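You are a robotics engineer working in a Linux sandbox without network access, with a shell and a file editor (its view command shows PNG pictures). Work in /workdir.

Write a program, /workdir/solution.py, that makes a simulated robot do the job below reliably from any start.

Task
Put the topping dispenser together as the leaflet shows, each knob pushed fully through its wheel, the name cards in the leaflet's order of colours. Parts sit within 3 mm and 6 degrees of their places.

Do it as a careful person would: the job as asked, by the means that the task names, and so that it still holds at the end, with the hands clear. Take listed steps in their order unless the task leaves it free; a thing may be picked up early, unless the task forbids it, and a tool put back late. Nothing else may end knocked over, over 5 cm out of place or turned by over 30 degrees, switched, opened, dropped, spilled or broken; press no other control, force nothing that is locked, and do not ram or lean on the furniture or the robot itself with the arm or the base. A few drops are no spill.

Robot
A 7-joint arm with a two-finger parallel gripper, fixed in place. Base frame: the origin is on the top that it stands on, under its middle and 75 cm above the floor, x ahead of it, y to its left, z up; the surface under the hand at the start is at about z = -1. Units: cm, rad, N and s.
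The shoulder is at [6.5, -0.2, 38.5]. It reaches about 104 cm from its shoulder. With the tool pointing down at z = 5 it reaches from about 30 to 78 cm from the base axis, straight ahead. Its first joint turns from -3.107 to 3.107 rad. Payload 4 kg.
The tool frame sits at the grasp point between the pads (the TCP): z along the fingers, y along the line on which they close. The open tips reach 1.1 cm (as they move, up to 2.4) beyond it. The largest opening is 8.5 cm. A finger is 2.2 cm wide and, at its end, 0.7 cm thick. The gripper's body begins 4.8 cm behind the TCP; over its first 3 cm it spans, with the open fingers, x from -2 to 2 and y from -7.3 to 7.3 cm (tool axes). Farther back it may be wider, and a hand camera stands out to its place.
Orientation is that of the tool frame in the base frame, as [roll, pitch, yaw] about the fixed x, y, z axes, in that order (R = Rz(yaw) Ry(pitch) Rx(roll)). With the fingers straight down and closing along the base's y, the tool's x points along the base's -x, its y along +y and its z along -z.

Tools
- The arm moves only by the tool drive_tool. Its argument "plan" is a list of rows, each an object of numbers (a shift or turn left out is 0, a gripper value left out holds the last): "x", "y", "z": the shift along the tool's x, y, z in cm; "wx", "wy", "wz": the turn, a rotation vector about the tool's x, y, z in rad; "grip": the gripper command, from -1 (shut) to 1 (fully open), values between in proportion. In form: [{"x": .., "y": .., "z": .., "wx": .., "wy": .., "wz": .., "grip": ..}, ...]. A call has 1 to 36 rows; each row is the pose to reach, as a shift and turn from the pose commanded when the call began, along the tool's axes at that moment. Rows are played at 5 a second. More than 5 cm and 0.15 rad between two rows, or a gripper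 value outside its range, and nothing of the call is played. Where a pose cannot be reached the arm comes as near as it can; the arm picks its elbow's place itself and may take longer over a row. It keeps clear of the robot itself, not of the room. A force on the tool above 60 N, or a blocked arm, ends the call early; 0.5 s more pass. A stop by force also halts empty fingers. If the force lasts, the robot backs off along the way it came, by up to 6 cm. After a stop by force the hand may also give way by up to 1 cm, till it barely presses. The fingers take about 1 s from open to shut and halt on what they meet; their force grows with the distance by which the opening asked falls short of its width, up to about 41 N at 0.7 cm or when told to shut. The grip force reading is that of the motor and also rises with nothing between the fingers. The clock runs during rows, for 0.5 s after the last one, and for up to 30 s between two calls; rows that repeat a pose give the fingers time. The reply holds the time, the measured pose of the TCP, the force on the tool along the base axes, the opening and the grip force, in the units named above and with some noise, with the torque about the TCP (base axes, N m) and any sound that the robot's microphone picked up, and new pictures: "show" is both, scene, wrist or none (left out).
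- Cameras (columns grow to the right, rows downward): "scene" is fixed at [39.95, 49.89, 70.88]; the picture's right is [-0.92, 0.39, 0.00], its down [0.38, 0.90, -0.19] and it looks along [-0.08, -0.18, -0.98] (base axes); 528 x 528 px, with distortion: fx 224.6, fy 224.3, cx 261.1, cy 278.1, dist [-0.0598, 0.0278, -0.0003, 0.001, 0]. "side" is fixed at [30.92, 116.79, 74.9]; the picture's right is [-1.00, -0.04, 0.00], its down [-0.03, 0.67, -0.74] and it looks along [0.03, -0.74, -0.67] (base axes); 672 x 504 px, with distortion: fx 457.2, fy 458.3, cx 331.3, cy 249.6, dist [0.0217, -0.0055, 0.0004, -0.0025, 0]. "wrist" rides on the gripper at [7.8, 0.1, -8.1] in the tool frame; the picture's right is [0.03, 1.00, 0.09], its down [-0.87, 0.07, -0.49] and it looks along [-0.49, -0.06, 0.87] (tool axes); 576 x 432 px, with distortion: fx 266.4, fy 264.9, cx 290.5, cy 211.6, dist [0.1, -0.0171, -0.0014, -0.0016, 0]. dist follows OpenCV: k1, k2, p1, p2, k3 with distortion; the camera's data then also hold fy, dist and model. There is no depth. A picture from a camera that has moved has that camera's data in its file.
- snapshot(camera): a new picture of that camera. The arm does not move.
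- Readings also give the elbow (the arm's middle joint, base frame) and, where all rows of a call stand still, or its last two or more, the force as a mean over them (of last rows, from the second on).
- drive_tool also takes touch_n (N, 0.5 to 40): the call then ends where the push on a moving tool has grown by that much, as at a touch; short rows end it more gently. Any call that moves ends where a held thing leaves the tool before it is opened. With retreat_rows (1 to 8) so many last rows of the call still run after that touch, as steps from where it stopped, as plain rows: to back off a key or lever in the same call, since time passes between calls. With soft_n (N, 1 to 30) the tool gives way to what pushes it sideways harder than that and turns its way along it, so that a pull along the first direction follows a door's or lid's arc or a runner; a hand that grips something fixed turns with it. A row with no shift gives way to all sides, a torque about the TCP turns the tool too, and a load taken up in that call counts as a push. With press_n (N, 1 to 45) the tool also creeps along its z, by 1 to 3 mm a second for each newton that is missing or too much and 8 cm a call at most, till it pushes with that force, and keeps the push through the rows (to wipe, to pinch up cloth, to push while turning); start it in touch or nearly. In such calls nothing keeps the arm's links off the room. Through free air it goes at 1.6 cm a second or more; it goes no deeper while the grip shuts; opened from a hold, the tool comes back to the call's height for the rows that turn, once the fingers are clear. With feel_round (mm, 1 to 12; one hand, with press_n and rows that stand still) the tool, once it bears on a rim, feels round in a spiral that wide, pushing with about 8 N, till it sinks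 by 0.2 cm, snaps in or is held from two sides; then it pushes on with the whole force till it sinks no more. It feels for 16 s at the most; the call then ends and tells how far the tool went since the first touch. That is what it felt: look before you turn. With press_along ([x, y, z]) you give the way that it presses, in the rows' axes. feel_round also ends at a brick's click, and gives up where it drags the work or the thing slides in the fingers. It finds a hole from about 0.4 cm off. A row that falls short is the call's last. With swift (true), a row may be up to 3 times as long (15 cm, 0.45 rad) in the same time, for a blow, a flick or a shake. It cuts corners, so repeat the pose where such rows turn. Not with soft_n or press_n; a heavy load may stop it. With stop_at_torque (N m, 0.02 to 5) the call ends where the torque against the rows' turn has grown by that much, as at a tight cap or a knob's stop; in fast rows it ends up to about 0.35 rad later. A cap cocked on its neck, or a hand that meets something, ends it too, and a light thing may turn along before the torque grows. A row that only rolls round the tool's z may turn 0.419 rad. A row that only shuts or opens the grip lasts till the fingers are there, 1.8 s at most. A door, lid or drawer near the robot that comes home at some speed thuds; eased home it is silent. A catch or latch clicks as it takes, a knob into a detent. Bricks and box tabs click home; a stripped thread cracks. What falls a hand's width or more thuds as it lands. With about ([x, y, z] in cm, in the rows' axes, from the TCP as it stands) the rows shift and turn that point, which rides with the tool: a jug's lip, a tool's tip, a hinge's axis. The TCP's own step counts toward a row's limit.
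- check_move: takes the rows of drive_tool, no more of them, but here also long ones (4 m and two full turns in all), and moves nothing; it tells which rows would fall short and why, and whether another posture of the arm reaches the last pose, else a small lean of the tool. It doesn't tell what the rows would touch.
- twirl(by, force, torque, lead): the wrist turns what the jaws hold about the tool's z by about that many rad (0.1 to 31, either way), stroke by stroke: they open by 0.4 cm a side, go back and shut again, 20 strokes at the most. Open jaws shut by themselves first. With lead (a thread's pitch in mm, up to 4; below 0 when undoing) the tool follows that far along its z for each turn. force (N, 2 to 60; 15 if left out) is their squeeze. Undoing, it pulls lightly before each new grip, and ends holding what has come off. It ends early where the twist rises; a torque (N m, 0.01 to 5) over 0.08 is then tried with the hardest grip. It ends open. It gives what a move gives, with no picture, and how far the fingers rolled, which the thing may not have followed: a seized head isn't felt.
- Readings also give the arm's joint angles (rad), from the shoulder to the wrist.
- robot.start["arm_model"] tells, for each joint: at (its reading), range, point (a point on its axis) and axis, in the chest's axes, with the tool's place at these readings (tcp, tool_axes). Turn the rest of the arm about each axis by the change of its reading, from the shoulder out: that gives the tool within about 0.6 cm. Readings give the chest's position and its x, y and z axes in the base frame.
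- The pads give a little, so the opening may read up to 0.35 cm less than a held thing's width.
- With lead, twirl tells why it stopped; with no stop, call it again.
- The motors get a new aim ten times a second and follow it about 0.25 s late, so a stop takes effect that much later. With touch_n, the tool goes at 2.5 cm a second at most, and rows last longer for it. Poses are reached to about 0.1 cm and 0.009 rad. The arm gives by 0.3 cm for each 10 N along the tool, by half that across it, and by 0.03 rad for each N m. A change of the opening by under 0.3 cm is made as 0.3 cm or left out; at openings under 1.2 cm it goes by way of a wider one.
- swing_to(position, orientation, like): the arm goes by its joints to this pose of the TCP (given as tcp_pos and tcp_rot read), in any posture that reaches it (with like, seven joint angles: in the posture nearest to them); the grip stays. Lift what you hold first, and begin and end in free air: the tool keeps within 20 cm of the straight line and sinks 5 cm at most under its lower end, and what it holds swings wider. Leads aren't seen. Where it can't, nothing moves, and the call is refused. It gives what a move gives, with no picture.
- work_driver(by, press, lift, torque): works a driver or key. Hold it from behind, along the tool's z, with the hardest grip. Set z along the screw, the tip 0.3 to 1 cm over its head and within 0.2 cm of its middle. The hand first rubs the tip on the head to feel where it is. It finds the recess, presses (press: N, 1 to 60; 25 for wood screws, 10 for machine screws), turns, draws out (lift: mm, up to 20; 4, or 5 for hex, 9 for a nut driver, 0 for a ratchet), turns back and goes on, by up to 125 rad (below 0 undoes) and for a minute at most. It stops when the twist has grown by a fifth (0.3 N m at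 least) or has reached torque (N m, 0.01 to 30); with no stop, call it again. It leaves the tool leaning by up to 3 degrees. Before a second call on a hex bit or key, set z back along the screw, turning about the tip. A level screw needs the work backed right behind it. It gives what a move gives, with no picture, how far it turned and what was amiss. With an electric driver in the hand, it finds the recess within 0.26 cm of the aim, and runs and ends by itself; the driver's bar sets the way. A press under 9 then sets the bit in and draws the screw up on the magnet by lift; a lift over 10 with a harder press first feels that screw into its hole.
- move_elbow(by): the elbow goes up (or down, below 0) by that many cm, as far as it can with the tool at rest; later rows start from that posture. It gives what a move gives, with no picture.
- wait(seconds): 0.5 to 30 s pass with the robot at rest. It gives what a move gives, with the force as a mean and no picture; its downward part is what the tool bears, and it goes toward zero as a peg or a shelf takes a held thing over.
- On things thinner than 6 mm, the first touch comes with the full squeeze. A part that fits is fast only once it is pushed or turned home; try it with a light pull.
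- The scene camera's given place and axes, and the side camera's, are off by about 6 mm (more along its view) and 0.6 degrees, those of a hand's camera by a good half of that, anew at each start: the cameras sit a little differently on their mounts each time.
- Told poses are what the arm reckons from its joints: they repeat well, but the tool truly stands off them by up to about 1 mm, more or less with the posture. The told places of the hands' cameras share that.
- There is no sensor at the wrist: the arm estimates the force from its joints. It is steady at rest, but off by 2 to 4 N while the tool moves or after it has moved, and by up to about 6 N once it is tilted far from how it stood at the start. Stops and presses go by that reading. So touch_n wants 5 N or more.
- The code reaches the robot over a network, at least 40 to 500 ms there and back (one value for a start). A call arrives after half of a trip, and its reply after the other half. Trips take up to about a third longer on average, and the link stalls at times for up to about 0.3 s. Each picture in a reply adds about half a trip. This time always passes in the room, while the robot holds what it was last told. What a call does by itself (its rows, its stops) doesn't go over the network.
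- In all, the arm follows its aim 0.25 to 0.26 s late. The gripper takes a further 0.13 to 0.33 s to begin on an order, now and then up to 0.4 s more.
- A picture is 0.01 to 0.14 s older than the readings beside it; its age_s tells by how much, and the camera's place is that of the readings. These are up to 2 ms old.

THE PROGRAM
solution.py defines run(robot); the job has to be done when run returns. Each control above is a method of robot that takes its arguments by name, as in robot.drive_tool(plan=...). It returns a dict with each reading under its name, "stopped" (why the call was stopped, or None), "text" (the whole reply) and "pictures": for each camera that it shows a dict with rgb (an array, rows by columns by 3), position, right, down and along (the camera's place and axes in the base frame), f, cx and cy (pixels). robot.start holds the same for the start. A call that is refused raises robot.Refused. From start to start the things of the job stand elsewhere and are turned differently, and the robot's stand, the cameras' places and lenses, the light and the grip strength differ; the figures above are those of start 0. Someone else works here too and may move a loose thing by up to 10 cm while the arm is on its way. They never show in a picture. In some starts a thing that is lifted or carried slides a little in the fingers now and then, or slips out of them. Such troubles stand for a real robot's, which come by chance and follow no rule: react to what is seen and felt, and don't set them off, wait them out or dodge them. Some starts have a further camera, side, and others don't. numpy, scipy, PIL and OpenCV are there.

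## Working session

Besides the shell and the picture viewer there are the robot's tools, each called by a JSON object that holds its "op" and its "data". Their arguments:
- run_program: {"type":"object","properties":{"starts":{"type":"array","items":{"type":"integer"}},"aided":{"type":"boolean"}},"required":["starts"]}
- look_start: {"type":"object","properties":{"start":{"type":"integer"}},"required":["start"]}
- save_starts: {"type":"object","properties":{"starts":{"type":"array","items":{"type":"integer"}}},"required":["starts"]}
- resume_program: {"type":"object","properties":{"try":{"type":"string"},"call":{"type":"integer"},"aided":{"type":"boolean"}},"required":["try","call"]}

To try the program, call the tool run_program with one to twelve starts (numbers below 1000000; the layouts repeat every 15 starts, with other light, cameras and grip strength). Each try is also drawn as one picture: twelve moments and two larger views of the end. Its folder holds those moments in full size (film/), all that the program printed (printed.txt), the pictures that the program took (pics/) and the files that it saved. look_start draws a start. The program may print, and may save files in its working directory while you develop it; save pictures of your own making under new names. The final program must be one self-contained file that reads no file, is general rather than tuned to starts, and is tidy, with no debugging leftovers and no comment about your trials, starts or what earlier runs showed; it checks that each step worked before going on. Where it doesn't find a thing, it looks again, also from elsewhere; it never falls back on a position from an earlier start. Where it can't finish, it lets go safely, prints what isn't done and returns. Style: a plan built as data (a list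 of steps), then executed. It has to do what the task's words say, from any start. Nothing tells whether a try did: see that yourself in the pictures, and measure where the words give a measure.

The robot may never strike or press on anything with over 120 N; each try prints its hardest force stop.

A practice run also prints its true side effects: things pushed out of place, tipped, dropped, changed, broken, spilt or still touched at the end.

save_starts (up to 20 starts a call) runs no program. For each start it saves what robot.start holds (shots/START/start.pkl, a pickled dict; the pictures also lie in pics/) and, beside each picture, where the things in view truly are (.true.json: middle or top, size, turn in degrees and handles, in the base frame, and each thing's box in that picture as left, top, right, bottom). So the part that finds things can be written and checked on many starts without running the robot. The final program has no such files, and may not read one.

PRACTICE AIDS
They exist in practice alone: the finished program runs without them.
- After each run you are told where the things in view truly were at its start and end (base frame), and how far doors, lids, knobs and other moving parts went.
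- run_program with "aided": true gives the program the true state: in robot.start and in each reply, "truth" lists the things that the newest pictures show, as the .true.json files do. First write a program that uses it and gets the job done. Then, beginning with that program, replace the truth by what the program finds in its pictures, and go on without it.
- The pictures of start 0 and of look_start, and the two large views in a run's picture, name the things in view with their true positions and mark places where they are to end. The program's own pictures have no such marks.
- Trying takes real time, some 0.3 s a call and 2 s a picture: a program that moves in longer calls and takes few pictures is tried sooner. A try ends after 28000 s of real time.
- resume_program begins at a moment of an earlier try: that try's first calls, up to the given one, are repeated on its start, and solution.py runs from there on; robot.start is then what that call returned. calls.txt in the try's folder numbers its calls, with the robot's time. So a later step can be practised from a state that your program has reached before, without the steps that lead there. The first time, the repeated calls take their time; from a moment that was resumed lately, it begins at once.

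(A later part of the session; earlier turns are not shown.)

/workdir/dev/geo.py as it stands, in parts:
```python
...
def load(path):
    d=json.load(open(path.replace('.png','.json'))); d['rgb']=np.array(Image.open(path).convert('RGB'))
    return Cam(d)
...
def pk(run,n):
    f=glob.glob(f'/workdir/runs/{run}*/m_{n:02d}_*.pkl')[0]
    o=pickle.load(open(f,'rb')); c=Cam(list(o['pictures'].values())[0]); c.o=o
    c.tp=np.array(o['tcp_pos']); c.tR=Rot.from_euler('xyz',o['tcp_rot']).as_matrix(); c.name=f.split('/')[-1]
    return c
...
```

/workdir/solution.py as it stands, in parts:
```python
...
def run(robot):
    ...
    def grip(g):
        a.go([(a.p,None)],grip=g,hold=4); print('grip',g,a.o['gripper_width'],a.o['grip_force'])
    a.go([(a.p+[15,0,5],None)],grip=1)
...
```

View /workdir/v/a.png

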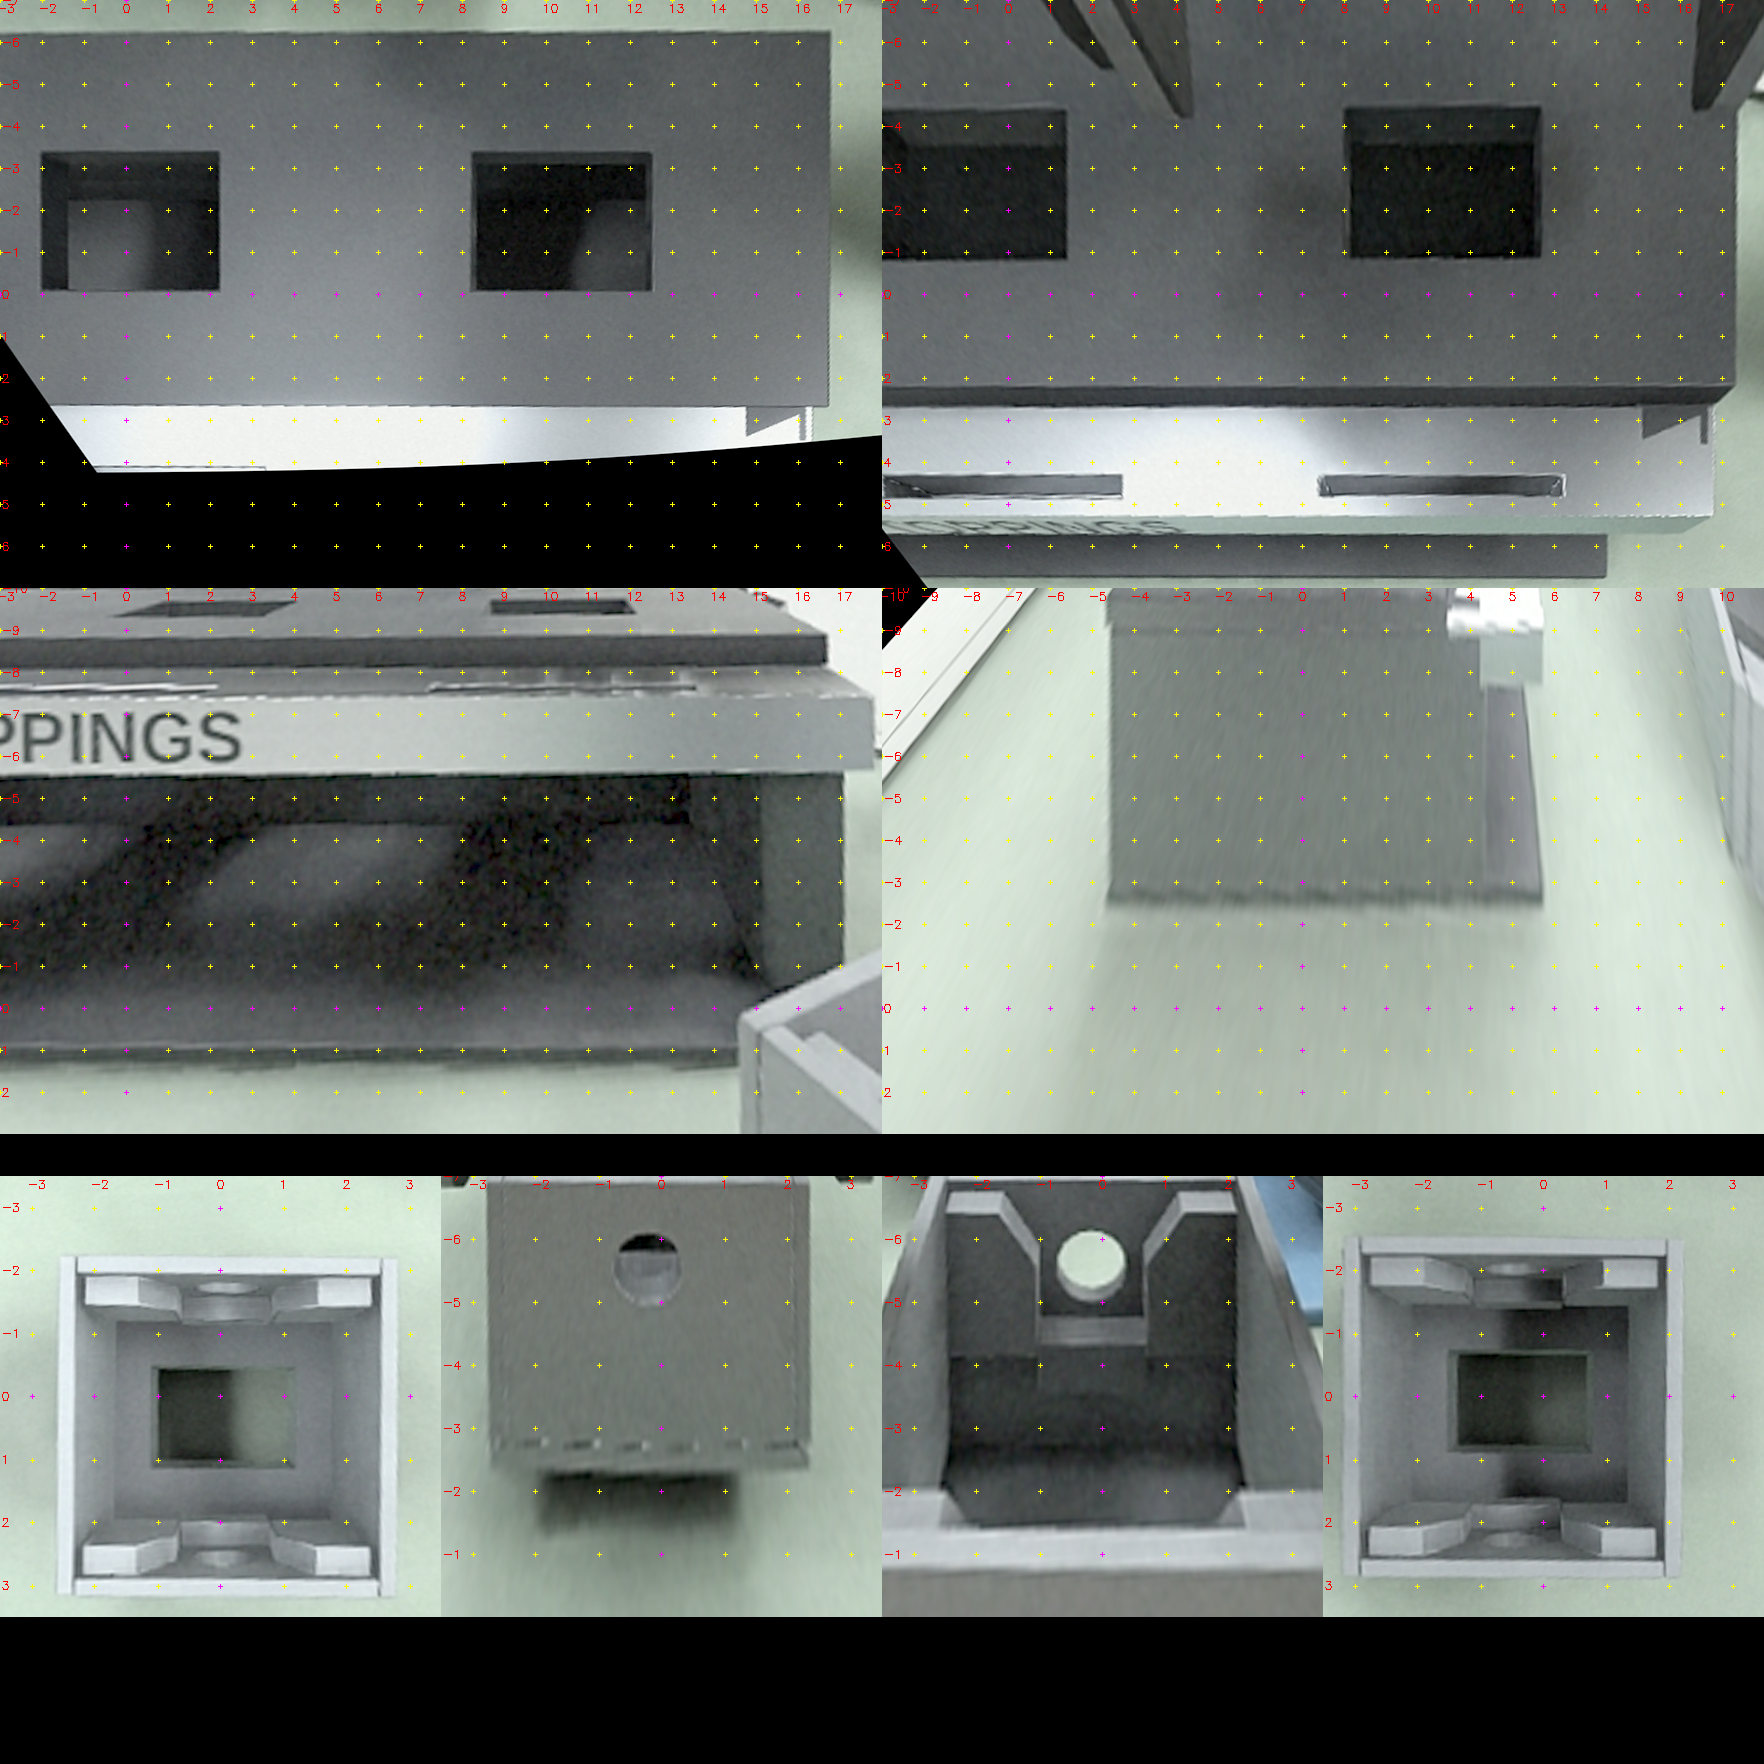

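```bash
mkdir -p /workdir/src && cd /workdir && cat > src/a_base.py <<'EOF'
import itertools
import math
from dataclasses import dataclass, field

import cv2
import numpy as np
from scipy.spatial import ConvexHull
from scipy.spatial.transform import Rotation

# ----------------------------------------------------------------------------------------------
# Rigid transforms (4 x 4, cm)
# ----------------------------------------------------------------------------------------------

X, Y, Z = np.eye(3)
DEG = math.pi / 180


def rotation(vector):
    return cv2.Rodrigues(np.array(vector, float))[0]


def rotation_vector(matrix):
    return Rotation.from_matrix(matrix).as_rotvec()


def frame(position=(0, 0, 0), axes=None):
    pose = np.eye(4)
    pose[:3, 3] = position
    if axes is not None:
        pose[:3, :3] = axes
    return pose


def shift(x=0.0, y=0.0, z=0.0):
    return frame((x, y, z))


def turn(axis, angle):
    return frame(axes=rotation(np.asarray(axis) * angle))


def inverse(pose):
    return frame(-pose[:3, :3].T @ pose[:3, 3], pose[:3, :3].T)


def apply(pose, points):
    return np.asarray(points, float) @ pose[:3, :3].T + pose[:3, 3]


def nudged(pose, step):
    """The pose after a small shift and turn along its own axes."""
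    return pose @ frame(step[:3], rotation(step[3:]))


def difference(pose, other):
    """The shift and turn, along the axes of pose, that lead to other."""
    between = inverse(pose) @ other
    return np.r_[between[:3, 3], rotation_vector(between[:3, :3])]


def apart(pose, other):
    step = difference(pose, other)
    return np.linalg.norm(step[:3]), np.linalg.norm(step[3:])


def moved(pose, offset):
    return frame(pose[:3, 3] + offset, pose[:3, :3])


def heading(pose):
    return math.atan2(pose[1, 0], pose[0, 0])


def wrapped(angle, period=2 * math.pi):
    return (angle + period / 2) % period - period / 2


def unit(vector):
    return vector / np.maximum(np.linalg.norm(vector, axis=-1, keepdims=True), 1e-12)


def orthonormal(axes):
    left, _, right = np.linalg.svd(axes)
    return left @ right

EOF
cat > src/b_shape.py <<'EOF'

# ----------------------------------------------------------------------------------------------
# Shapes: unions of convex pieces, each with its rough colour
# ----------------------------------------------------------------------------------------------

class Piece:
    """The convex hull of some corners. Its edges are looked for in pictures unless it is vague."""

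    def __init__(self, corners, colour, vague=False, clear=False):
        self.corners = np.array(corners, float)
        self.colour, self.vague, self.clear = np.array(colour, float), vague, clear
        planes = ConvexHull(self.corners).equations
        self.planes = planes[np.unique(planes.round(4) + 0.0, axis=0, return_index=True)[1]]

    def edges(self):
        on_face = np.abs(self.corners @ self.planes[:, :3].T + self.planes[:, 3]) < 1e-4
        shared = on_face.astype(int) @ on_face.T
        return [(self.corners[i], self.corners[j]) for i, j in zip(*np.nonzero(np.triu(shared, 1) >= 2))]

    def placed(self, pose):
        return Piece(apply(pose, self.corners), self.colour, self.vague, self.clear)


def span(extent):
    return (-extent, extent) if np.isscalar(extent) else extent


def box(x, y, z, colour, **kind):
    return Piece(list(itertools.product(span(x), span(y), span(z))), colour, **kind)


def prism(outline, axis, extent, colour, **kind):
    """A polygon drawn out along the axis with that index."""
    return Piece([np.insert(np.array(point, float), axis, end) for point in outline for end in span(extent)],
                 colour, **kind)


def polygon(radius, sides, phase=0.0):
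    angles = phase + np.arange(sides) * 2 * math.pi / sides
    return radius * np.c_[np.cos(angles), np.sin(angles)]


def rounded(half_x, half_y, radius):
    arcs = [np.array([math.cos(a), math.sin(a)]) * radius for a in np.arange(3) * math.pi / 4]
    return [(arc + (half_x - radius, half_y - radius)) * signs
            for signs in itertools.product((1, -1), (1, -1)) for arc in arcs]


def turned(pieces, axis, count):
    return [piece.placed(turn(axis, 2 * math.pi * k / count)) for k in range(count) for piece in pieces]


def mirrored(pieces, axis):
    flip = np.eye(4)
    flip[axis, axis] = -1
    return pieces + [piece.placed(flip) for piece in pieces]


class Shape:
    def __init__(self, pieces, spacing=0.4):
        self.pieces = pieces
        self.corners = np.vstack([piece.corners for piece in pieces])
        self.low, self.high = self.corners.min(0), self.corners.max(0)
        self.middle, self.radius = (self.low + self.high) / 2, np.linalg.norm(self.high - self.low) / 2
        self.planes = np.vstack([piece.planes for piece in pieces]).astype(np.float32)
        self.first = np.cumsum([0] + [len(piece.planes) for piece in pieces[:-1]])
        self.colours = np.array([piece.colour for piece in pieces])
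        self.vague = np.array([piece.vague for piece in pieces])
        self.clear = np.array([piece.clear for piece in pieces])
        points, tangents, lengths = [np.zeros((0, 3))], [np.zeros((0, 3))], [np.zeros(0)]
        for piece in pieces:
            for a, b in [] if piece.vague or piece.clear else piece.edges():
                length = np.linalg.norm(b - a)
                count = int(length / spacing + 0.75)
                points.append(a + np.outer((np.arange(count) + 0.5) / max(count, 1), b - a))
                tangents.append(np.tile((b - a) / length, (count, 1)))
                lengths.append(np.full(count, length))
        points = np.vstack(points)
        keep = self.distance(points) > -0.02
        self.points, self.tangents = points[keep], np.vstack(tangents)[keep]

    def distance(self, points):
        """A lower bound of each point's distance from the shape, below 0 inside it."""
        heights = points.astype(np.float32) @ self.planes[:, :3].T + self.planes[:, 3]
        return np.maximum.reduceat(heights, self.first, axis=1).min(1) if len(points) else np.zeros(0)

    def cast(self, origin, rays):
        """For each ray the range of its first hit (inf for none), the piece and the normal there."""
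        rate = rays.astype(np.float32) @ self.planes[:, :3].T
        rate[np.abs(rate) < 1e-7] = 1e-7
        reach = -(self.planes[:, :3] @ origin + self.planes[:, 3]).astype(np.float32) / rate
        entries = np.where(rate < 0, reach, -np.inf)
        enter = np.maximum.reduceat(entries, self.first, axis=1)
        leave = np.minimum.reduceat(np.where(rate > 0, reach, np.inf), self.first, axis=1)
        ranges = np.where((enter < leave) & (enter > 0) & ~self.clear, enter, np.inf)
        piece = ranges.argmin(1)
        nearest = ranges[np.arange(len(rays)), piece]
        return nearest, piece, self.planes[(entries == nearest[:, None]).argmax(1), :3]

EOF
cat > src/d_view.py <<'EOF'

# ----------------------------------------------------------------------------------------------
# Pictures, and fitting shapes to their edges
# ----------------------------------------------------------------------------------------------

class Camera:
    """A camera's error of mounting: its true pose is its told pose times pose."""

    def __init__(self):
        self.pose = np.eye(4)


class Body:
    """A shape at a pose, in the base frame or, if it rides with the hand, in the tool frame."""

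    def __init__(self, shape, pose, in_hand=False):
        self.shape, self.pose, self.in_hand = shape, pose, in_hand


class View:
    def __init__(self, picture, camera, tool=None, riders=()):
        axes = orthonormal(np.array([picture["right"], picture["down"], picture["along"]], float).T)
        self.told, self.camera, self.tool, self.riders = frame(picture["position"], axes), camera, tool, list(riders)
        self.focal = np.array([picture["f"], picture.get("fy", picture["f"])])
        self.centre = np.array([picture["cx"], picture["cy"]])
        self.dist = np.array(picture.get("dist", np.zeros(5)), float)
        self.rgb = np.ascontiguousarray(picture["rgb"], np.uint8)
        self.size = np.array(self.rgb.shape[1::-1])

    @property
    def pose(self):
        return self.told @ self.camera.pose

    def pose_of(self, body):
        return self.tool @ body.pose if body.in_hand else body.pose

    def pixels(self, local):
        """Where points given in the camera's frame show; far outside if they don't."""
        depth = np.maximum(local[..., 2], 1e-3)
        x, y = local[..., 0] / depth, local[..., 1] / depth
        r2 = x * x + y * y
        k1, k2, p1, p2, k3 = self.dist
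        gain = 1 + r2 * (k1 + r2 * (k2 + r2 * k3))
        bent = np.stack([x * gain + 2 * p1 * x * y + p2 * (r2 + 2 * x * x),
                         y * gain + p1 * (r2 + 2 * y * y) + 2 * p2 * x * y], -1)
        return np.where((r2 < 2.6)[..., None], bent * self.focal + self.centre, -1000.0)

    def project(self, points):
        return self.pixels(apply(inverse(self.pose), points))

    def shows(self, pixels, margin=3):
        return ((pixels >= margin) & (pixels < self.size - 1 - margin)).all(-1)

    def sample(self, pixels, image=None):
        pixels = pixels.astype(np.float32)
        return cv2.remap(self.rgb if image is None else image, pixels[..., 0], pixels[..., 1],
                         cv2.INTER_LINEAR, borderMode=cv2.BORDER_REPLICATE)

    def trace(self, rays, bodies):
        """The range, expected colour and vagueness of what lies along rays (base frame)."""
        eye = self.pose[:3, 3]
        ranges, colours = np.full(len(rays), 1e3), np.tile(TABLE, (len(rays), 1))
        vague = np.zeros(len(rays), bool)
        for body in bodies:
            pose, shape = self.pose_of(body), body.shape
            towards = apply(pose, shape.middle) - eye
            near = np.flatnonzero(towards @ towards - np.maximum(rays @ towards, 0) ** 2 < shape.radius ** 2)
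            if len(near):
                reach, piece, normal = shape.cast(apply(inverse(pose), eye), rays[near] @ pose[:3, :3])
                first = reach < ranges[near]
                light = 0.55 + 0.45 * np.clip(normal[first] @ pose[2, :3], 0, 1)
                hit, piece = near[first], piece[first]
                ranges[hit], vague[hit] = reach[first], shape.vague[piece]
                colours[hit] = shape.colours[piece] * light[:, None]
        return ranges, colours, vague


class Outline:
    """The edge points of a body that a view should show, with the colour step expected at each."""

    REACH = 0.6

    def __init__(self, view, body, others, most=400):
        self.view, self.body = view, body
        self.points, self.tangents = body.shape.points, body.shape.tangents
        local, pixels, normals = self.locate()
        keep = view.shows(pixels)
        local, self.points, self.tangents = local[keep], self.points[keep], self.tangents[keep]
        across = np.c_[normals[keep], np.zeros(len(local))] * local[:, 2:] * self.REACH / view.focal[0]
        rays = unit(np.vstack([local + across, local - across])) @ view.pose[:3, :3].T
        scene = [body] + [other for other in others if other is not body] + \
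                [rider for rider in view.riders if rider is not body]
        ranges, colours, vague = (part.reshape(2, len(local), *part.shape[1:]) for part in view.trace(rays, scene))
        gap = ranges - np.linalg.norm(local, axis=1)
        slack = 0.012 * local[:, 2] + 0.05
        self.step = colours[0] - colours[1]
        keep = (gap.min(0) > -slack) & (gap.min(0) < 3 * slack) & ~vague.any(0) & \
               (np.linalg.norm(self.step, axis=1) > 0.17)
        keep = np.flatnonzero(keep)
        if len(keep) > most:
            keep = keep[np.linspace(0, len(keep) - 1, most).astype(int)]
        self.points, self.tangents, self.step = self.points[keep], self.tangents[keep], unit(self.step[keep])

    def locate(self):
        to_camera = inverse(self.view.pose) @ self.view.pose_of(self.body)
        local = apply(to_camera, self.points)
        pixels = self.view.pixels(local)
        along = unit(self.view.pixels(local + 0.01 * self.tangents @ to_camera[:3, :3].T) - pixels)
        return local, pixels, along[:, ::-1] * (1, -1)

    def search(self, reach):
        """Finds for each point the likeliest step within reach (pixels); sets found and strength."""
        _, pixels, normals = self.locate()
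        offsets = np.arange(-reach - 2, reach + 2.01, 0.5)
        profile = 0
        for slide in (-1, 0, 1):
            spots = pixels[:, None] + offsets[:, None] * normals[:, None] + slide * normals[:, None, ::-1] * (1, -1)
            profile = profile + np.einsum("nkc,nc->nk", self.view.sample(spots).astype(np.float32), self.step) / 3
        slope = cv2.filter2D(profile, -1, np.array([[-1, -3, -3, 0, 3, 3, 1]]) / 12.0)[:, 3:-3]
        offsets = offsets[4:-4]
        before, here, after = slope[:, :-2], slope[:, 1:-1], slope[:, 2:]
        merit = np.where((here > before) & (here >= after) & (here > 3), np.sqrt(np.abs(here)), 0)
        best = (merit * np.exp(-0.5 * (offsets / (0.7 * reach)) ** 2)).argmax(1)
        rows = np.arange(len(pixels))
        before, here, after = before[rows, best], here[rows, best], after[rows, best]
        offset = offsets[best] + 0.25 * (before - after) / np.minimum(before - 2 * here + after, -1e-6)
        self.strength = np.where(merit[rows, best] > 0, np.minimum(here / 12, 1), 0)
        self.found = pixels + np.where(self.strength > 0, offset, 0)[:, None] * normals

    def residuals(self):
        """Misses in pixels, and their derivatives by the body's pose and by the camera's."""
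        local, pixels, normals = self.locate()
        flat = local[:, :2] / local[:, 2:]
        gain = self.view.focal[0] / local[:, 2:] * (1 + 2 * self.view.dist[0] * (flat ** 2).sum(1, keepdims=True))
        by_local = gain * np.c_[normals, -(normals * flat).sum(1)]
        by_point = by_local @ (inverse(self.view.pose) @ self.view.pose_of(self.body))[:3, :3]
        return (((self.found - pixels) * normals).sum(1), np.c_[by_point, np.cross(self.points, by_point)],
                -np.c_[by_local, np.cross(local, by_local)])

    def agreement(self):
        """How many points lie on an edge of the picture."""
        self.search(2)
        return float((np.minimum(2 * self.strength, 1) * (np.abs(self.residuals()[0]) < 1.2)).sum())


class Belief:
    """Where a body or camera is thought to be, with the spread of that along the given axes."""

    def __init__(self, thing, cm, degrees, axes=None):
        self.thing, self.pose = thing, thing.pose
        spread = np.r_[np.broadcast_to(cm, 3), np.broadcast_to(degrees, 3) * DEG]
        to_axes = np.eye(3) if axes is None else axes.T @ thing.pose[:3, :3]
        self.root = np.kron(np.eye(2), to_axes) / spread[:, None]


def fit(sightings, beliefs, others=(), reaches=(8, 4, 2.5, 2)):
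    """Moves the things of the beliefs till the bodies' edges meet those in the views.

    sightings: pairs of a view and a body. Returns the share of edge points that agree, and their number.
    """
    slots = {id(belief.thing): slice(6 * k, 6 * k + 6) for k, belief in enumerate(beliefs)}
    outlines = []
    for stage, reach in enumerate(reaches):
        if stage in (0, len(reaches) - 2):
            outlines = [Outline(view, body, others) for view, body in sightings]
            outlines = [outline for outline in outlines if len(outline.points)]
        for outline in outlines:
            outline.search(reach)
        for _ in range(3):
            normal, pull = np.zeros((6 * len(beliefs),) * 2), np.zeros(6 * len(beliefs))
            for belief in beliefs:
                slot, information = slots[id(belief.thing)], belief.root.T @ belief.root
                normal[slot, slot] += information
                pull[slot] += information @ difference(belief.thing.pose, belief.pose)
            for outline in outlines:
                miss, by_body, by_camera = outline.residuals()
                jacobian = np.zeros((len(miss), len(pull)))
                for thing, part in ((outline.body, by_body), (outline.view.camera, by_camera)):
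                    if id(thing) in slots:
                        jacobian[:, slots[id(thing)]] = part
                weight = outline.strength / (1 + (miss / (0.3 * reach)) ** 2)
                normal += jacobian.T @ (jacobian * weight[:, None])
                pull += jacobian.T @ (miss * weight)
            step = np.linalg.solve(normal, pull)
            for belief in beliefs:
                belief.thing.pose = nudged(belief.thing.pose, step[slots[id(belief.thing)]])
    count = sum(len(outline.points) for outline in outlines)
    return sum(outline.agreement() for outline in outlines) / max(count, 1), count

EOF
cat > src/c_parts.py <<'EOF'

TABLE = np.array([0.66, 0.78, 0.68])
BLACK, DARK, GREY = (0.05, 0.05, 0.05), (0.3, 0.3, 0.32), (0.72, 0.73, 0.76)
STEEL, WHITE, RED, BLUE = (0.85, 0.85, 0.88), (0.97, 0.97, 0.95), (0.8, 0.15, 0.12), (0.38, 0.58, 0.78)
PITCH=10.5
def stand_shape():
    top=(7.9,8.6); hx,hy=2.2,1.7
    pieces=[box(17,(-7.2,4.6),(0,0.3),DARK),box(15,(-4.6,4.2),(0.3,0.31),BLACK,),box(15,(4.2,4.6),(0.3,7.9),BLACK)]
    pieces+=mirrored([box((15,17),(-5.6,4.6),(0.3,7.9),DARK),box((PITCH+hx,17),hy,top,DARK),box((hx,PITCH-hx),hy,top,DARK)],0)
    pieces+=mirrored([box(17,(hy,4.6),top,DARK)],1)
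    s0,s1,sx=-6.72,-6.18,2.95
    pieces+=[box(17,(-7.2,s0),(6.5,8.0),STEEL),box(17,(s1,-4.6),(6.5,8.0),STEEL),box(17,(s0,s1),(6.5,6.8),BLACK)]
    pieces+=mirrored([box((PITCH+sx,17),(s0,s1),(6.5,8.0),STEEL),box((sx,PITCH-sx),(s0,s1),(6.5,8.0),STEEL)],0)
    return Shape(pieces,0.5)
def chute_shape():
    w=2.5; zb=0.8
    pieces=mirrored([box((w,2.8),2.8,(zb,6.6),GREY)],0)+mirrored([box(w,(w,2.8),(zb,6.6),GREY)],1)
    pieces+=[box(w,w,(zb,1.1),DARK),box(2.1,1.6,(0,zb),GREY)]
    pieces+=mirrored(mirrored([prism([(w,3),(w,6),(1.6,6),(0.85,5.1),(0.85,3)],1,(2.0,w),GREY)],0)+[box(0.85,(2.0,w),(3,3.9),GREY)],1)
    return Shape(pieces,0.3)
def finger_shapes(opening):
    reach=tip_reach(opening); h=opening/2
    pieces=[box(1.1,(h,h+0.65),(reach-3.75,reach),(0.2,0.2,0.2)),
            box(1.1,(h+0.65,h+1.35),(reach-4,reach-0.5),BLACK,vague=True),
            Piece([(x,y,z) for x in (-2,2) for y,z in ((h-0.1,reach-3.8),(h+3.2,reach-4.4),(7.3,-9),(0.3,-8))],BLACK,vague=True)]
    return Shape(mirrored(pieces,1)+[box(2,4,(-11,-4.8),BLACK,vague=True)],0.25)
def tip_reach(opening):
    return 1.1+math.sqrt(5.715**2-(opening/2-0.62)**2)-math.sqrt(5.715**2-(4.25-0.62)**2)
EOF
cat > dev/lib.py <<'EOF'
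import glob,pickle,json,sys,os
from PIL import Image
_src=''.join(open(f).read() for f in sorted(glob.glob('/workdir/src/*.py')))
open('/tmp/all_src.py','w').write(_src)
exec(compile(_src,'/tmp/all_src.py','exec'))
np.set_printoptions(precision=3,suppress=True,linewidth=170)
def tool_of(o): return frame(o['tcp_pos'],Rotation.from_euler('xyz',o['tcp_rot']).as_matrix())
def pkv(run,n,cam):
    f=glob.glob(f'/workdir/runs/{run}*/m_{n:02d}_*.pkl')[0]
    o=pickle.load(open(f,'rb'))
    v=View(list(o['pictures'].values())[0],cam,tool_of(o),[Body(finger_shapes(o['gripper_width']),np.eye(4),True)]); v.o=o; v.name=f.split('/')[-1]
    return v
def overlay(view,bodies,others=(),sc=2,crop=True,gamma=0.8):
    im=cv2.resize(view.rgb,None,fx=sc,fy=sc,interpolation=cv2.INTER_CUBIC); im=(255*(im/255.)**gamma).astype(np.uint8)
    allp=[]
    for b in bodies:
        o=Outline(view,b,others,most=2000)
        if not len(o.points): continue
        o.search(2.5); r=o.residuals()[0]; px=o.locate()[1]; allp.append(px)
        for p,s,m in zip(px,o.strength,r):
            col=(255,0,0) if s==0 else (0,255,0) if abs(m)<0.7 else (255,255,0)
            q=(p+0.5)*sc-0.5
            cv2.circle(im,(int(round(q[0])),int(round(q[1]))),1,col,-1)
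    if crop and allp:
        a=np.vstack(allp); lo=np.maximum(a.min(0)-25,0)*sc; hi=(a.max(0)+25)*sc
        im=im[int(lo[1]):int(hi[1]),int(lo[0]):int(hi[0])]
    return np.ascontiguousarray(im)
def mont(ims,cols,sc,out):
    ims=[cv2.resize(i,None,fx=sc,fy=sc,interpolation=cv2.INTER_CUBIC if sc>1 else cv2.INTER_AREA) if sc!=1 else i for i in ims]
    rows=[ims[i:i+cols] for i in range(0,len(ims),cols)]
    W=np.zeros((sum(max(i.shape[0] for i in r) for r in rows),max(sum(i.shape[1] for i in r) for r in rows),3),np.uint8); y=0
    for r in rows:
        x=0
        for i in r: W[y:y+i.shape[0],x:x+i.shape[1]]=i; x+=i.shape[1]
        y+=max(i.shape[0] for i in r)
    Image.fromarray(W).save('/workdir/v/'+out)
def plane(v,pose,ax,at,ur,vr,s=40,grid=1.0,gamma=0.7):
    """view rectified on the plane axis ax = at of pose; first other axis to the right, second upward"""
    a=np.arange(ur[0],ur[1],1/s);b=np.arange(vr[1],vr[0],-1/s)
    A,B=np.meshgrid(a,b); P=np.insert(np.stack([A,B],-1),ax,at,axis=-1)
    uv=v.project(apply(pose,P)).astype(np.float32)
    im=cv2.remap(v.rgb,uv[...,0],uv[...,1],cv2.INTER_CUBIC); im=(255*(im/255.)**gamma).astype(np.uint8)
    xs=np.arange(np.ceil(ur[0]/grid)*grid,ur[1],grid); ys=np.arange(np.ceil(vr[0]/grid)*grid,vr[1],grid)
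    for x in xs:
        for y in ys:
            cv2.drawMarker(im,(int(round((x-ur[0])*s)),int(round((vr[1]-y)*s))),(255,0,255) if abs(x)<1e-6 or abs(y)<1e-6 else (255,255,0),cv2.MARKER_CROSS,5,1)
        cv2.putText(im,f'{x:g}',(int((x-ur[0])*s)-4,12),0,0.4,(255,0,0),1)
    for y in ys: cv2.putText(im,f'{y:g}',(1,int((vr[1]-y)*s)+4),0,0.4,(255,0,0),1)
    return im
def edge_report(sight,others=(),reach=4,minn=6):
    """per straight edge: the 2-dof offset that the views ask for"""
    G={}
    for v,b in sight:
        o=Outline(v,b,others,most=5000)
        if not len(o.points): continue
        o.search(reach); r,J,_=o.residuals()
        for p,t,s,m,j in zip(o.points,o.tangents,o.strength,r,J):
            if s<0.3: continue
            t=t*np.sign(t[np.abs(t).argmax()]); base=p-t*(p@t)
            G.setdefault((tuple(t.round(2)+0.),tuple(base.round(2)+0.)),[]).append((m,*j[:3]))
    for k,L in sorted(G.items()):
        if len(L)<minn: continue
        L=np.array(L); w=np.ones(len(L))
        for _ in range(6):
            N=L[:,1:].T@(L[:,1:]*w[:,None])+np.eye(3)*4; d=np.linalg.solve(N,L[:,1:].T@(L[:,0]*w)); w=1/(1+((L[:,0]-L[:,1:]@d)/0.5)**2)
        print(np.array(k[0]),np.array(k[1]),'n',len(L),'->',(np.array(k[1])+d).round(2),'sd',np.sqrt(np.diag(np.linalg.inv(N))).round(2))
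def rest(x,y,z,yaw): return shift(x,y,z)@turn(Z,yaw*DEG)
EOF
cat > dev/m1.py <<'EOF'
from lib import *
import time
cam=Camera(); T=-0.3
V={n:pkv('007',n,cam) for n in range(7,30)}
st=Body(stand_shape(),rest(22.5,20.6,T,105)@shift(0,1.3,0))
ch=Body(chute_shape(),rest(46.3,44.1,T,91))
c2=Body(ch.shape,rest(32.5,39.8,T,45)); c3=Body(ch.shape,rest(11.9,46.4,T,108))
print(len(st.shape.points),len(ch.shape.points))
S=[(V[n],st) for n in range(13,21)]+[(V[n],ch) for n in (21,22,23,24,25,28)]
t=time.time()
print(fit(S,[Belief(cam,0.4,0.5),Belief(st,(0.1,0.1,0.1),(0.01,0.01,0.5)),Belief(ch,(0.1,0.1,0.1),(0.01,0.01,0.5))],[st,ch,c2,c3],reaches=(12,12,8,5,3,2)),time.time()-t)
print(difference(np.eye(4),cam.pose),st.pose[:3,3],heading(st.pose)/DEG,ch.pose[:3,3],heading(ch.pose)/DEG)
edge_report(S[:8],[st,ch,c2,c3],minn=15); print(); edge_report(S[8:],[st,ch,c2,c3],minn=12)
mont([overlay(V[n],[st,ch,V[n].riders[0]],[st,ch,c2,c3],sc=1.6,crop=False) for n in (15,18,16,23)],2,1,'a.png')
EOF
cd dev && python3 m1.py
```

```text
3258 1244
(0.6391042364964137, 4282) 0.4416172504425049
[-0.207 -0.161 -0.695  0.006  0.008  0.003] [21.247 20.206 -0.147] 104.93166411816112 [46.339 44.053 -0.037] 90.62057110162381
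[0. 0. 1.] [17.  -5.6  0. ] n 25 -> [17.03 -5.52 -0.05] sd [0.03 0.03 0.49]
[0. 0. 1.] [17.   4.6  0. ] n 19 -> [16.94  4.59  0.01] sd [0.06 0.11 0.5 ]
[0. 1. 0.] [-17.    0.    8.6] n 35 -> [-17.08   0.06   8.59] sd [0.06 0.44 0.05]
[0. 1. 0.] [-15.    0.    0.3] n 47 -> [-15.19   0.     0.61] sd [0.04 0.5  0.06]
[0. 1. 0.] [-15.     0.     0.31] n 23 -> [-15.19   0.02   0.62] sd [0.06 0.5  0.08]
[0. 1. 0.] [-12.7   0.    8.6] n 27 -> [-12.72   0.04   8.61] sd [0.04 0.49 0.04]
[0. 1. 0.] [-8.3  0.   8.6] n 23 -> [-8.31  0.04  8.64] sd [0.03 0.5  0.04]
[0. 1. 0.] [-2.2  0.   8.6] n 42 -> [-2.14  0.07  8.74] sd [0.03 0.29 0.04]
[0. 1. 0.] [2.2 0.  8.6] n 49 -> [2.2  0.12 8.66] sd [0.02 0.39 0.02]
[0. 1. 0.] [8.3 0.  8.6] n 47 -> [8.35 0.08 8.68] sd [0.01 0.49 0.03]
[0. 1. 0.] [12.7  0.   8.6] n 53 -> [12.73 -0.04  8.64] sd [0.01 0.44 0.02]
[0. 1. 0.] [15.   0.   0.3] n 15 -> [15.26  0.    0.35] sd [0.19 0.5  0.46]
[0. 1. 0.] [17.  0.  0.] n 24 -> [16.98  0.    0.01] sd [0.13 0.49 0.48]
[0. 1. 0.] [17.  0.  8.] n 20 -> [17.02 -0.02  7.84] sd [0.02 0.45 0.04]
[0. 1. 0.] [17.   0.   8.6] n 108 -> [17.01 -0.4   8.71] sd [0.01 0.27 0.02]
[1. 0. 0.] [ 0.  -7.2  0. ] n 218 -> [ 0.26 -7.22  0.07] sd [0.23 0.01 0.02]
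[1. 0. 0.] [ 0.  -7.2  0.3] n 230 -> [ 0.41 -7.15  0.41] sd [0.21 0.01 0.01]
[1. 0. 0.] [ 0.  -7.2  6.5] n 205 -> [ 0.29 -7.14  6.22] sd [0.23 0.01 0.01]
[1. 0. 0.] [ 0.  -7.2  8. ] n 328 -> [ 0.11 -7.17  7.94] sd [0.22 0.01 0.01]
[1. 0. 0.] [ 0.   -6.72  6.8 ] n 23 -> [ 0.01 -6.77  6.81] sd [0.5  0.16 0.47]
[1. 0. 0.] [ 0.   -6.72  8.  ] n 200 -> [ 0.1  -6.73  8.  ] sd [0.29 0.01 0.01]
[1. 0. 0.] [ 0.   -6.18  6.8 ] n 47 -> [ 0.12 -6.22  6.92] sd [0.36 0.15 0.39]
[1. 0. 0.] [ 0.   -6.18  8.  ] n 205 -> [ 0.13 -6.16  7.78] sd [0.24 0.01 0.01]
[1. 0. 0.] [ 0.  -4.6  0.3] n 91 -> [ 0.12 -4.64  0.32] sd [0.47 0.41 0.26]
[1. 0. 0.] [ 0.   -4.6   0.31] n 91 -> [ 0.15 -4.64  0.34] sd [0.47 0.41 0.26]
[1. 0. 0.] [ 0.  -4.6  8. ] n 210 -> [-0.02 -4.55  7.82] sd [0.34 0.01 0.01]
[1. 0. 0.] [ 0.  -4.6  8.6] n 409 -> [ 0.11 -4.55  8.62] sd [0.23 0.   0.01]
[1. 0. 0.] [ 0.  -1.7  8.6] n 120 -> [ 0.18 -1.74  8.67] sd [0.37 0.01 0.02]
[1. 0. 0.] [0.  1.7 7.9] n 98 -> [-0.15  1.69  7.83] sd [0.45 0.02 0.03]
[1. 0. 0.] [0.  1.7 8.6] n 156 -> [0.15 1.69 8.59] sd [0.35 0.01 0.01]
[1. 0. 0.] [0.  4.6 8.6] n 221 -> [-0.28  4.57  8.63] sd [0.36 0.02 0.02]

[-0.64  0.    0.77] [ 2.01 -2.5   1.67] n 15 -> [ 1.88 -2.6   1.58] sd [0.32 0.04 0.39]
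[-0.64  0.    0.77] [ 2.01 -2.    1.67] n 20 -> [ 2.18 -2.01  1.83] sd [0.32 0.02 0.38]
[-0.64  0.    0.77] [2.01 2.   1.67] n 21 -> [2.13 2.03 1.82] sd [0.32 0.02 0.38]
[-0.64  0.    0.77] [2.01 2.5  1.67] n 20 -> [2.09 2.51 1.73] sd [0.31 0.03 0.39]
[0. 0. 1.] [-2.8 -2.8  0. ] n 40 -> [-2.76 -2.82 -0.  ] sd [0.02 0.03 0.5 ]
[0. 0. 1.] [-2.8  2.8  0. ] n 20 -> [-2.77  2.79 -0.  ] sd [0.33 0.37 0.5 ]
[0. 0. 1.] [ 2.8 -2.8  0. ] n 57 -> [ 2.81 -2.76 -0.01] sd [0.02 0.03 0.5 ]
[0. 0. 1.] [2.8 2.8 0. ] n 32 -> [ 2.76  2.81 -0.  ] sd [0.09 0.08 0.5 ]
[0. 1. 0.] [-2.5  0.   1.1] n 21 -> [-2.92  0.01 -0.17] sd [0.04 0.5  0.09]
[0. 1. 0.] [-2.5  0.   6. ] n 17 -> [-2.38  0.05  6.41] sd [0.03 0.49 0.06]
[0. 1. 0.] [-2.5  0.   6.6] n 101 -> [-2.52  0.26  6.58] sd [0.01 0.45 0.03]
[0. 1. 0.] [-1.6  0.   6. ] n 16 -> [-1.51  0.04  6.4 ] sd [0.02 0.5  0.06]
[0. 1. 0.] [-0.85  0.    5.1 ] n 15 -> [-0.87  0.01  4.86] sd [0.02 0.5  0.12]
[0. 1. 0.] [0.85 0.   5.1 ] n 18 -> [ 0.84 -0.01  5.25] sd [0.01 0.5  0.09]
[0. 1. 0.] [1.6 0.  6. ] n 12 -> [ 1.49 -0.01  6.32] sd [0.06 0.49 0.41]
[0. 1. 0.] [2.5 0.  6. ] n 13 -> [ 2.39 -0.03  6.33] sd [0.08 0.48 0.39]
[0. 1. 0.] [2.5 0.  6.6] n 97 -> [ 2.52 -0.31  6.6 ] sd [0.01 0.45 0.02]
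[0. 1. 0.] [2.8 0.  0.8] n 16 -> [ 2.78 -0.    0.81] sd [0.11 0.5  0.49]
[0. 1. 0.] [2.8 0.  6.6] n 19 -> [2.8  0.01 6.6 ] sd [0.17 0.5  0.47]
[0.64 0.   0.77] [-2.01 -2.5   1.67] n 16 -> [-2.   -2.55  1.67] sd [0.33 0.05 0.39]
[0.64 0.   0.77] [-2.01 -2.    1.67] n 19 -> [-2.2  -2.01  1.83] sd [0.32 0.02 0.38]
[0.64 0.   0.77] [-2.01  2.    1.67] n 22 -> [-2.18  2.    1.84] sd [0.32 0.02 0.38]
[0.64 0.   0.77] [-2.01  2.5   1.67] n 20 -> [-2.09  2.47  1.75] sd [0.32 0.03 0.39]
[1. 0. 0.] [ 0.  -2.8  0.8] n 19 -> [ 0.   -2.88  0.77] sd [0.5  0.2  0.46]
[1. 0. 0.] [ 0.  -2.8  6.6] n 38 -> [ 0.03 -2.79  6.58] sd [0.47 0.01 0.03]
[1. 0. 0.] [ 0.  -2.5  3.9] n 22 -> [ 0.01 -2.46  4.25] sd [0.5  0.03 0.09]
[1. 0. 0.] [ 0.  -2.5  6. ] n 22 -> [-0.01 -2.63  5.77] sd [0.49 0.02 0.07]
[1. 0. 0.] [ 0.  -2.5  6.6] n 97 -> [-0.04 -2.51  6.59] sd [0.45 0.01 0.01]
[1. 0. 0.] [ 0. -2.  3.] n 32 -> [ 0.02 -2.17  3.07] sd [0.5  0.08 0.49]
[1. 0. 0.] [ 0.  -2.   3.9] n 24 -> [ 0.01 -2.02  4.18] sd [0.5  0.03 0.08]
[1. 0. 0.] [ 0. -2.  6.] n 29 -> [-0.03 -2.01  6.38] sd [0.49 0.01 0.04]
[1. 0. 0.] [0.  2.  3.9] n 24 -> [0.02 1.94 4.29] sd [0.5  0.03 0.09]
[1. 0. 0.] [0. 2. 6.] n 27 -> [-0.04  2.05  6.1 ] sd [0.47 0.02 0.06]
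[1. 0. 0.] [0.  2.5 3.9] n 25 -> [0.   2.51 3.97] sd [0.5  0.02 0.07]
[1. 0. 0.] [0.  2.5 6. ] n 29 -> [-0.05  2.52  6.15] sd [0.45 0.01 0.03]
[1. 0. 0.] [0.  2.5 6.6] n 97 -> [-0.09  2.51  6.59] sd [0.41 0.01 0.01]
[1. 0. 0.] [0.  2.8 0.8] n 19 -> [-0.01  2.89  0.78] sd [0.5  0.09 0.49]
[1. 0. 0.] [0.  2.8 6.6] n 19 -> [0.   2.79 6.6 ] sd [0.49 0.14 0.48]
```

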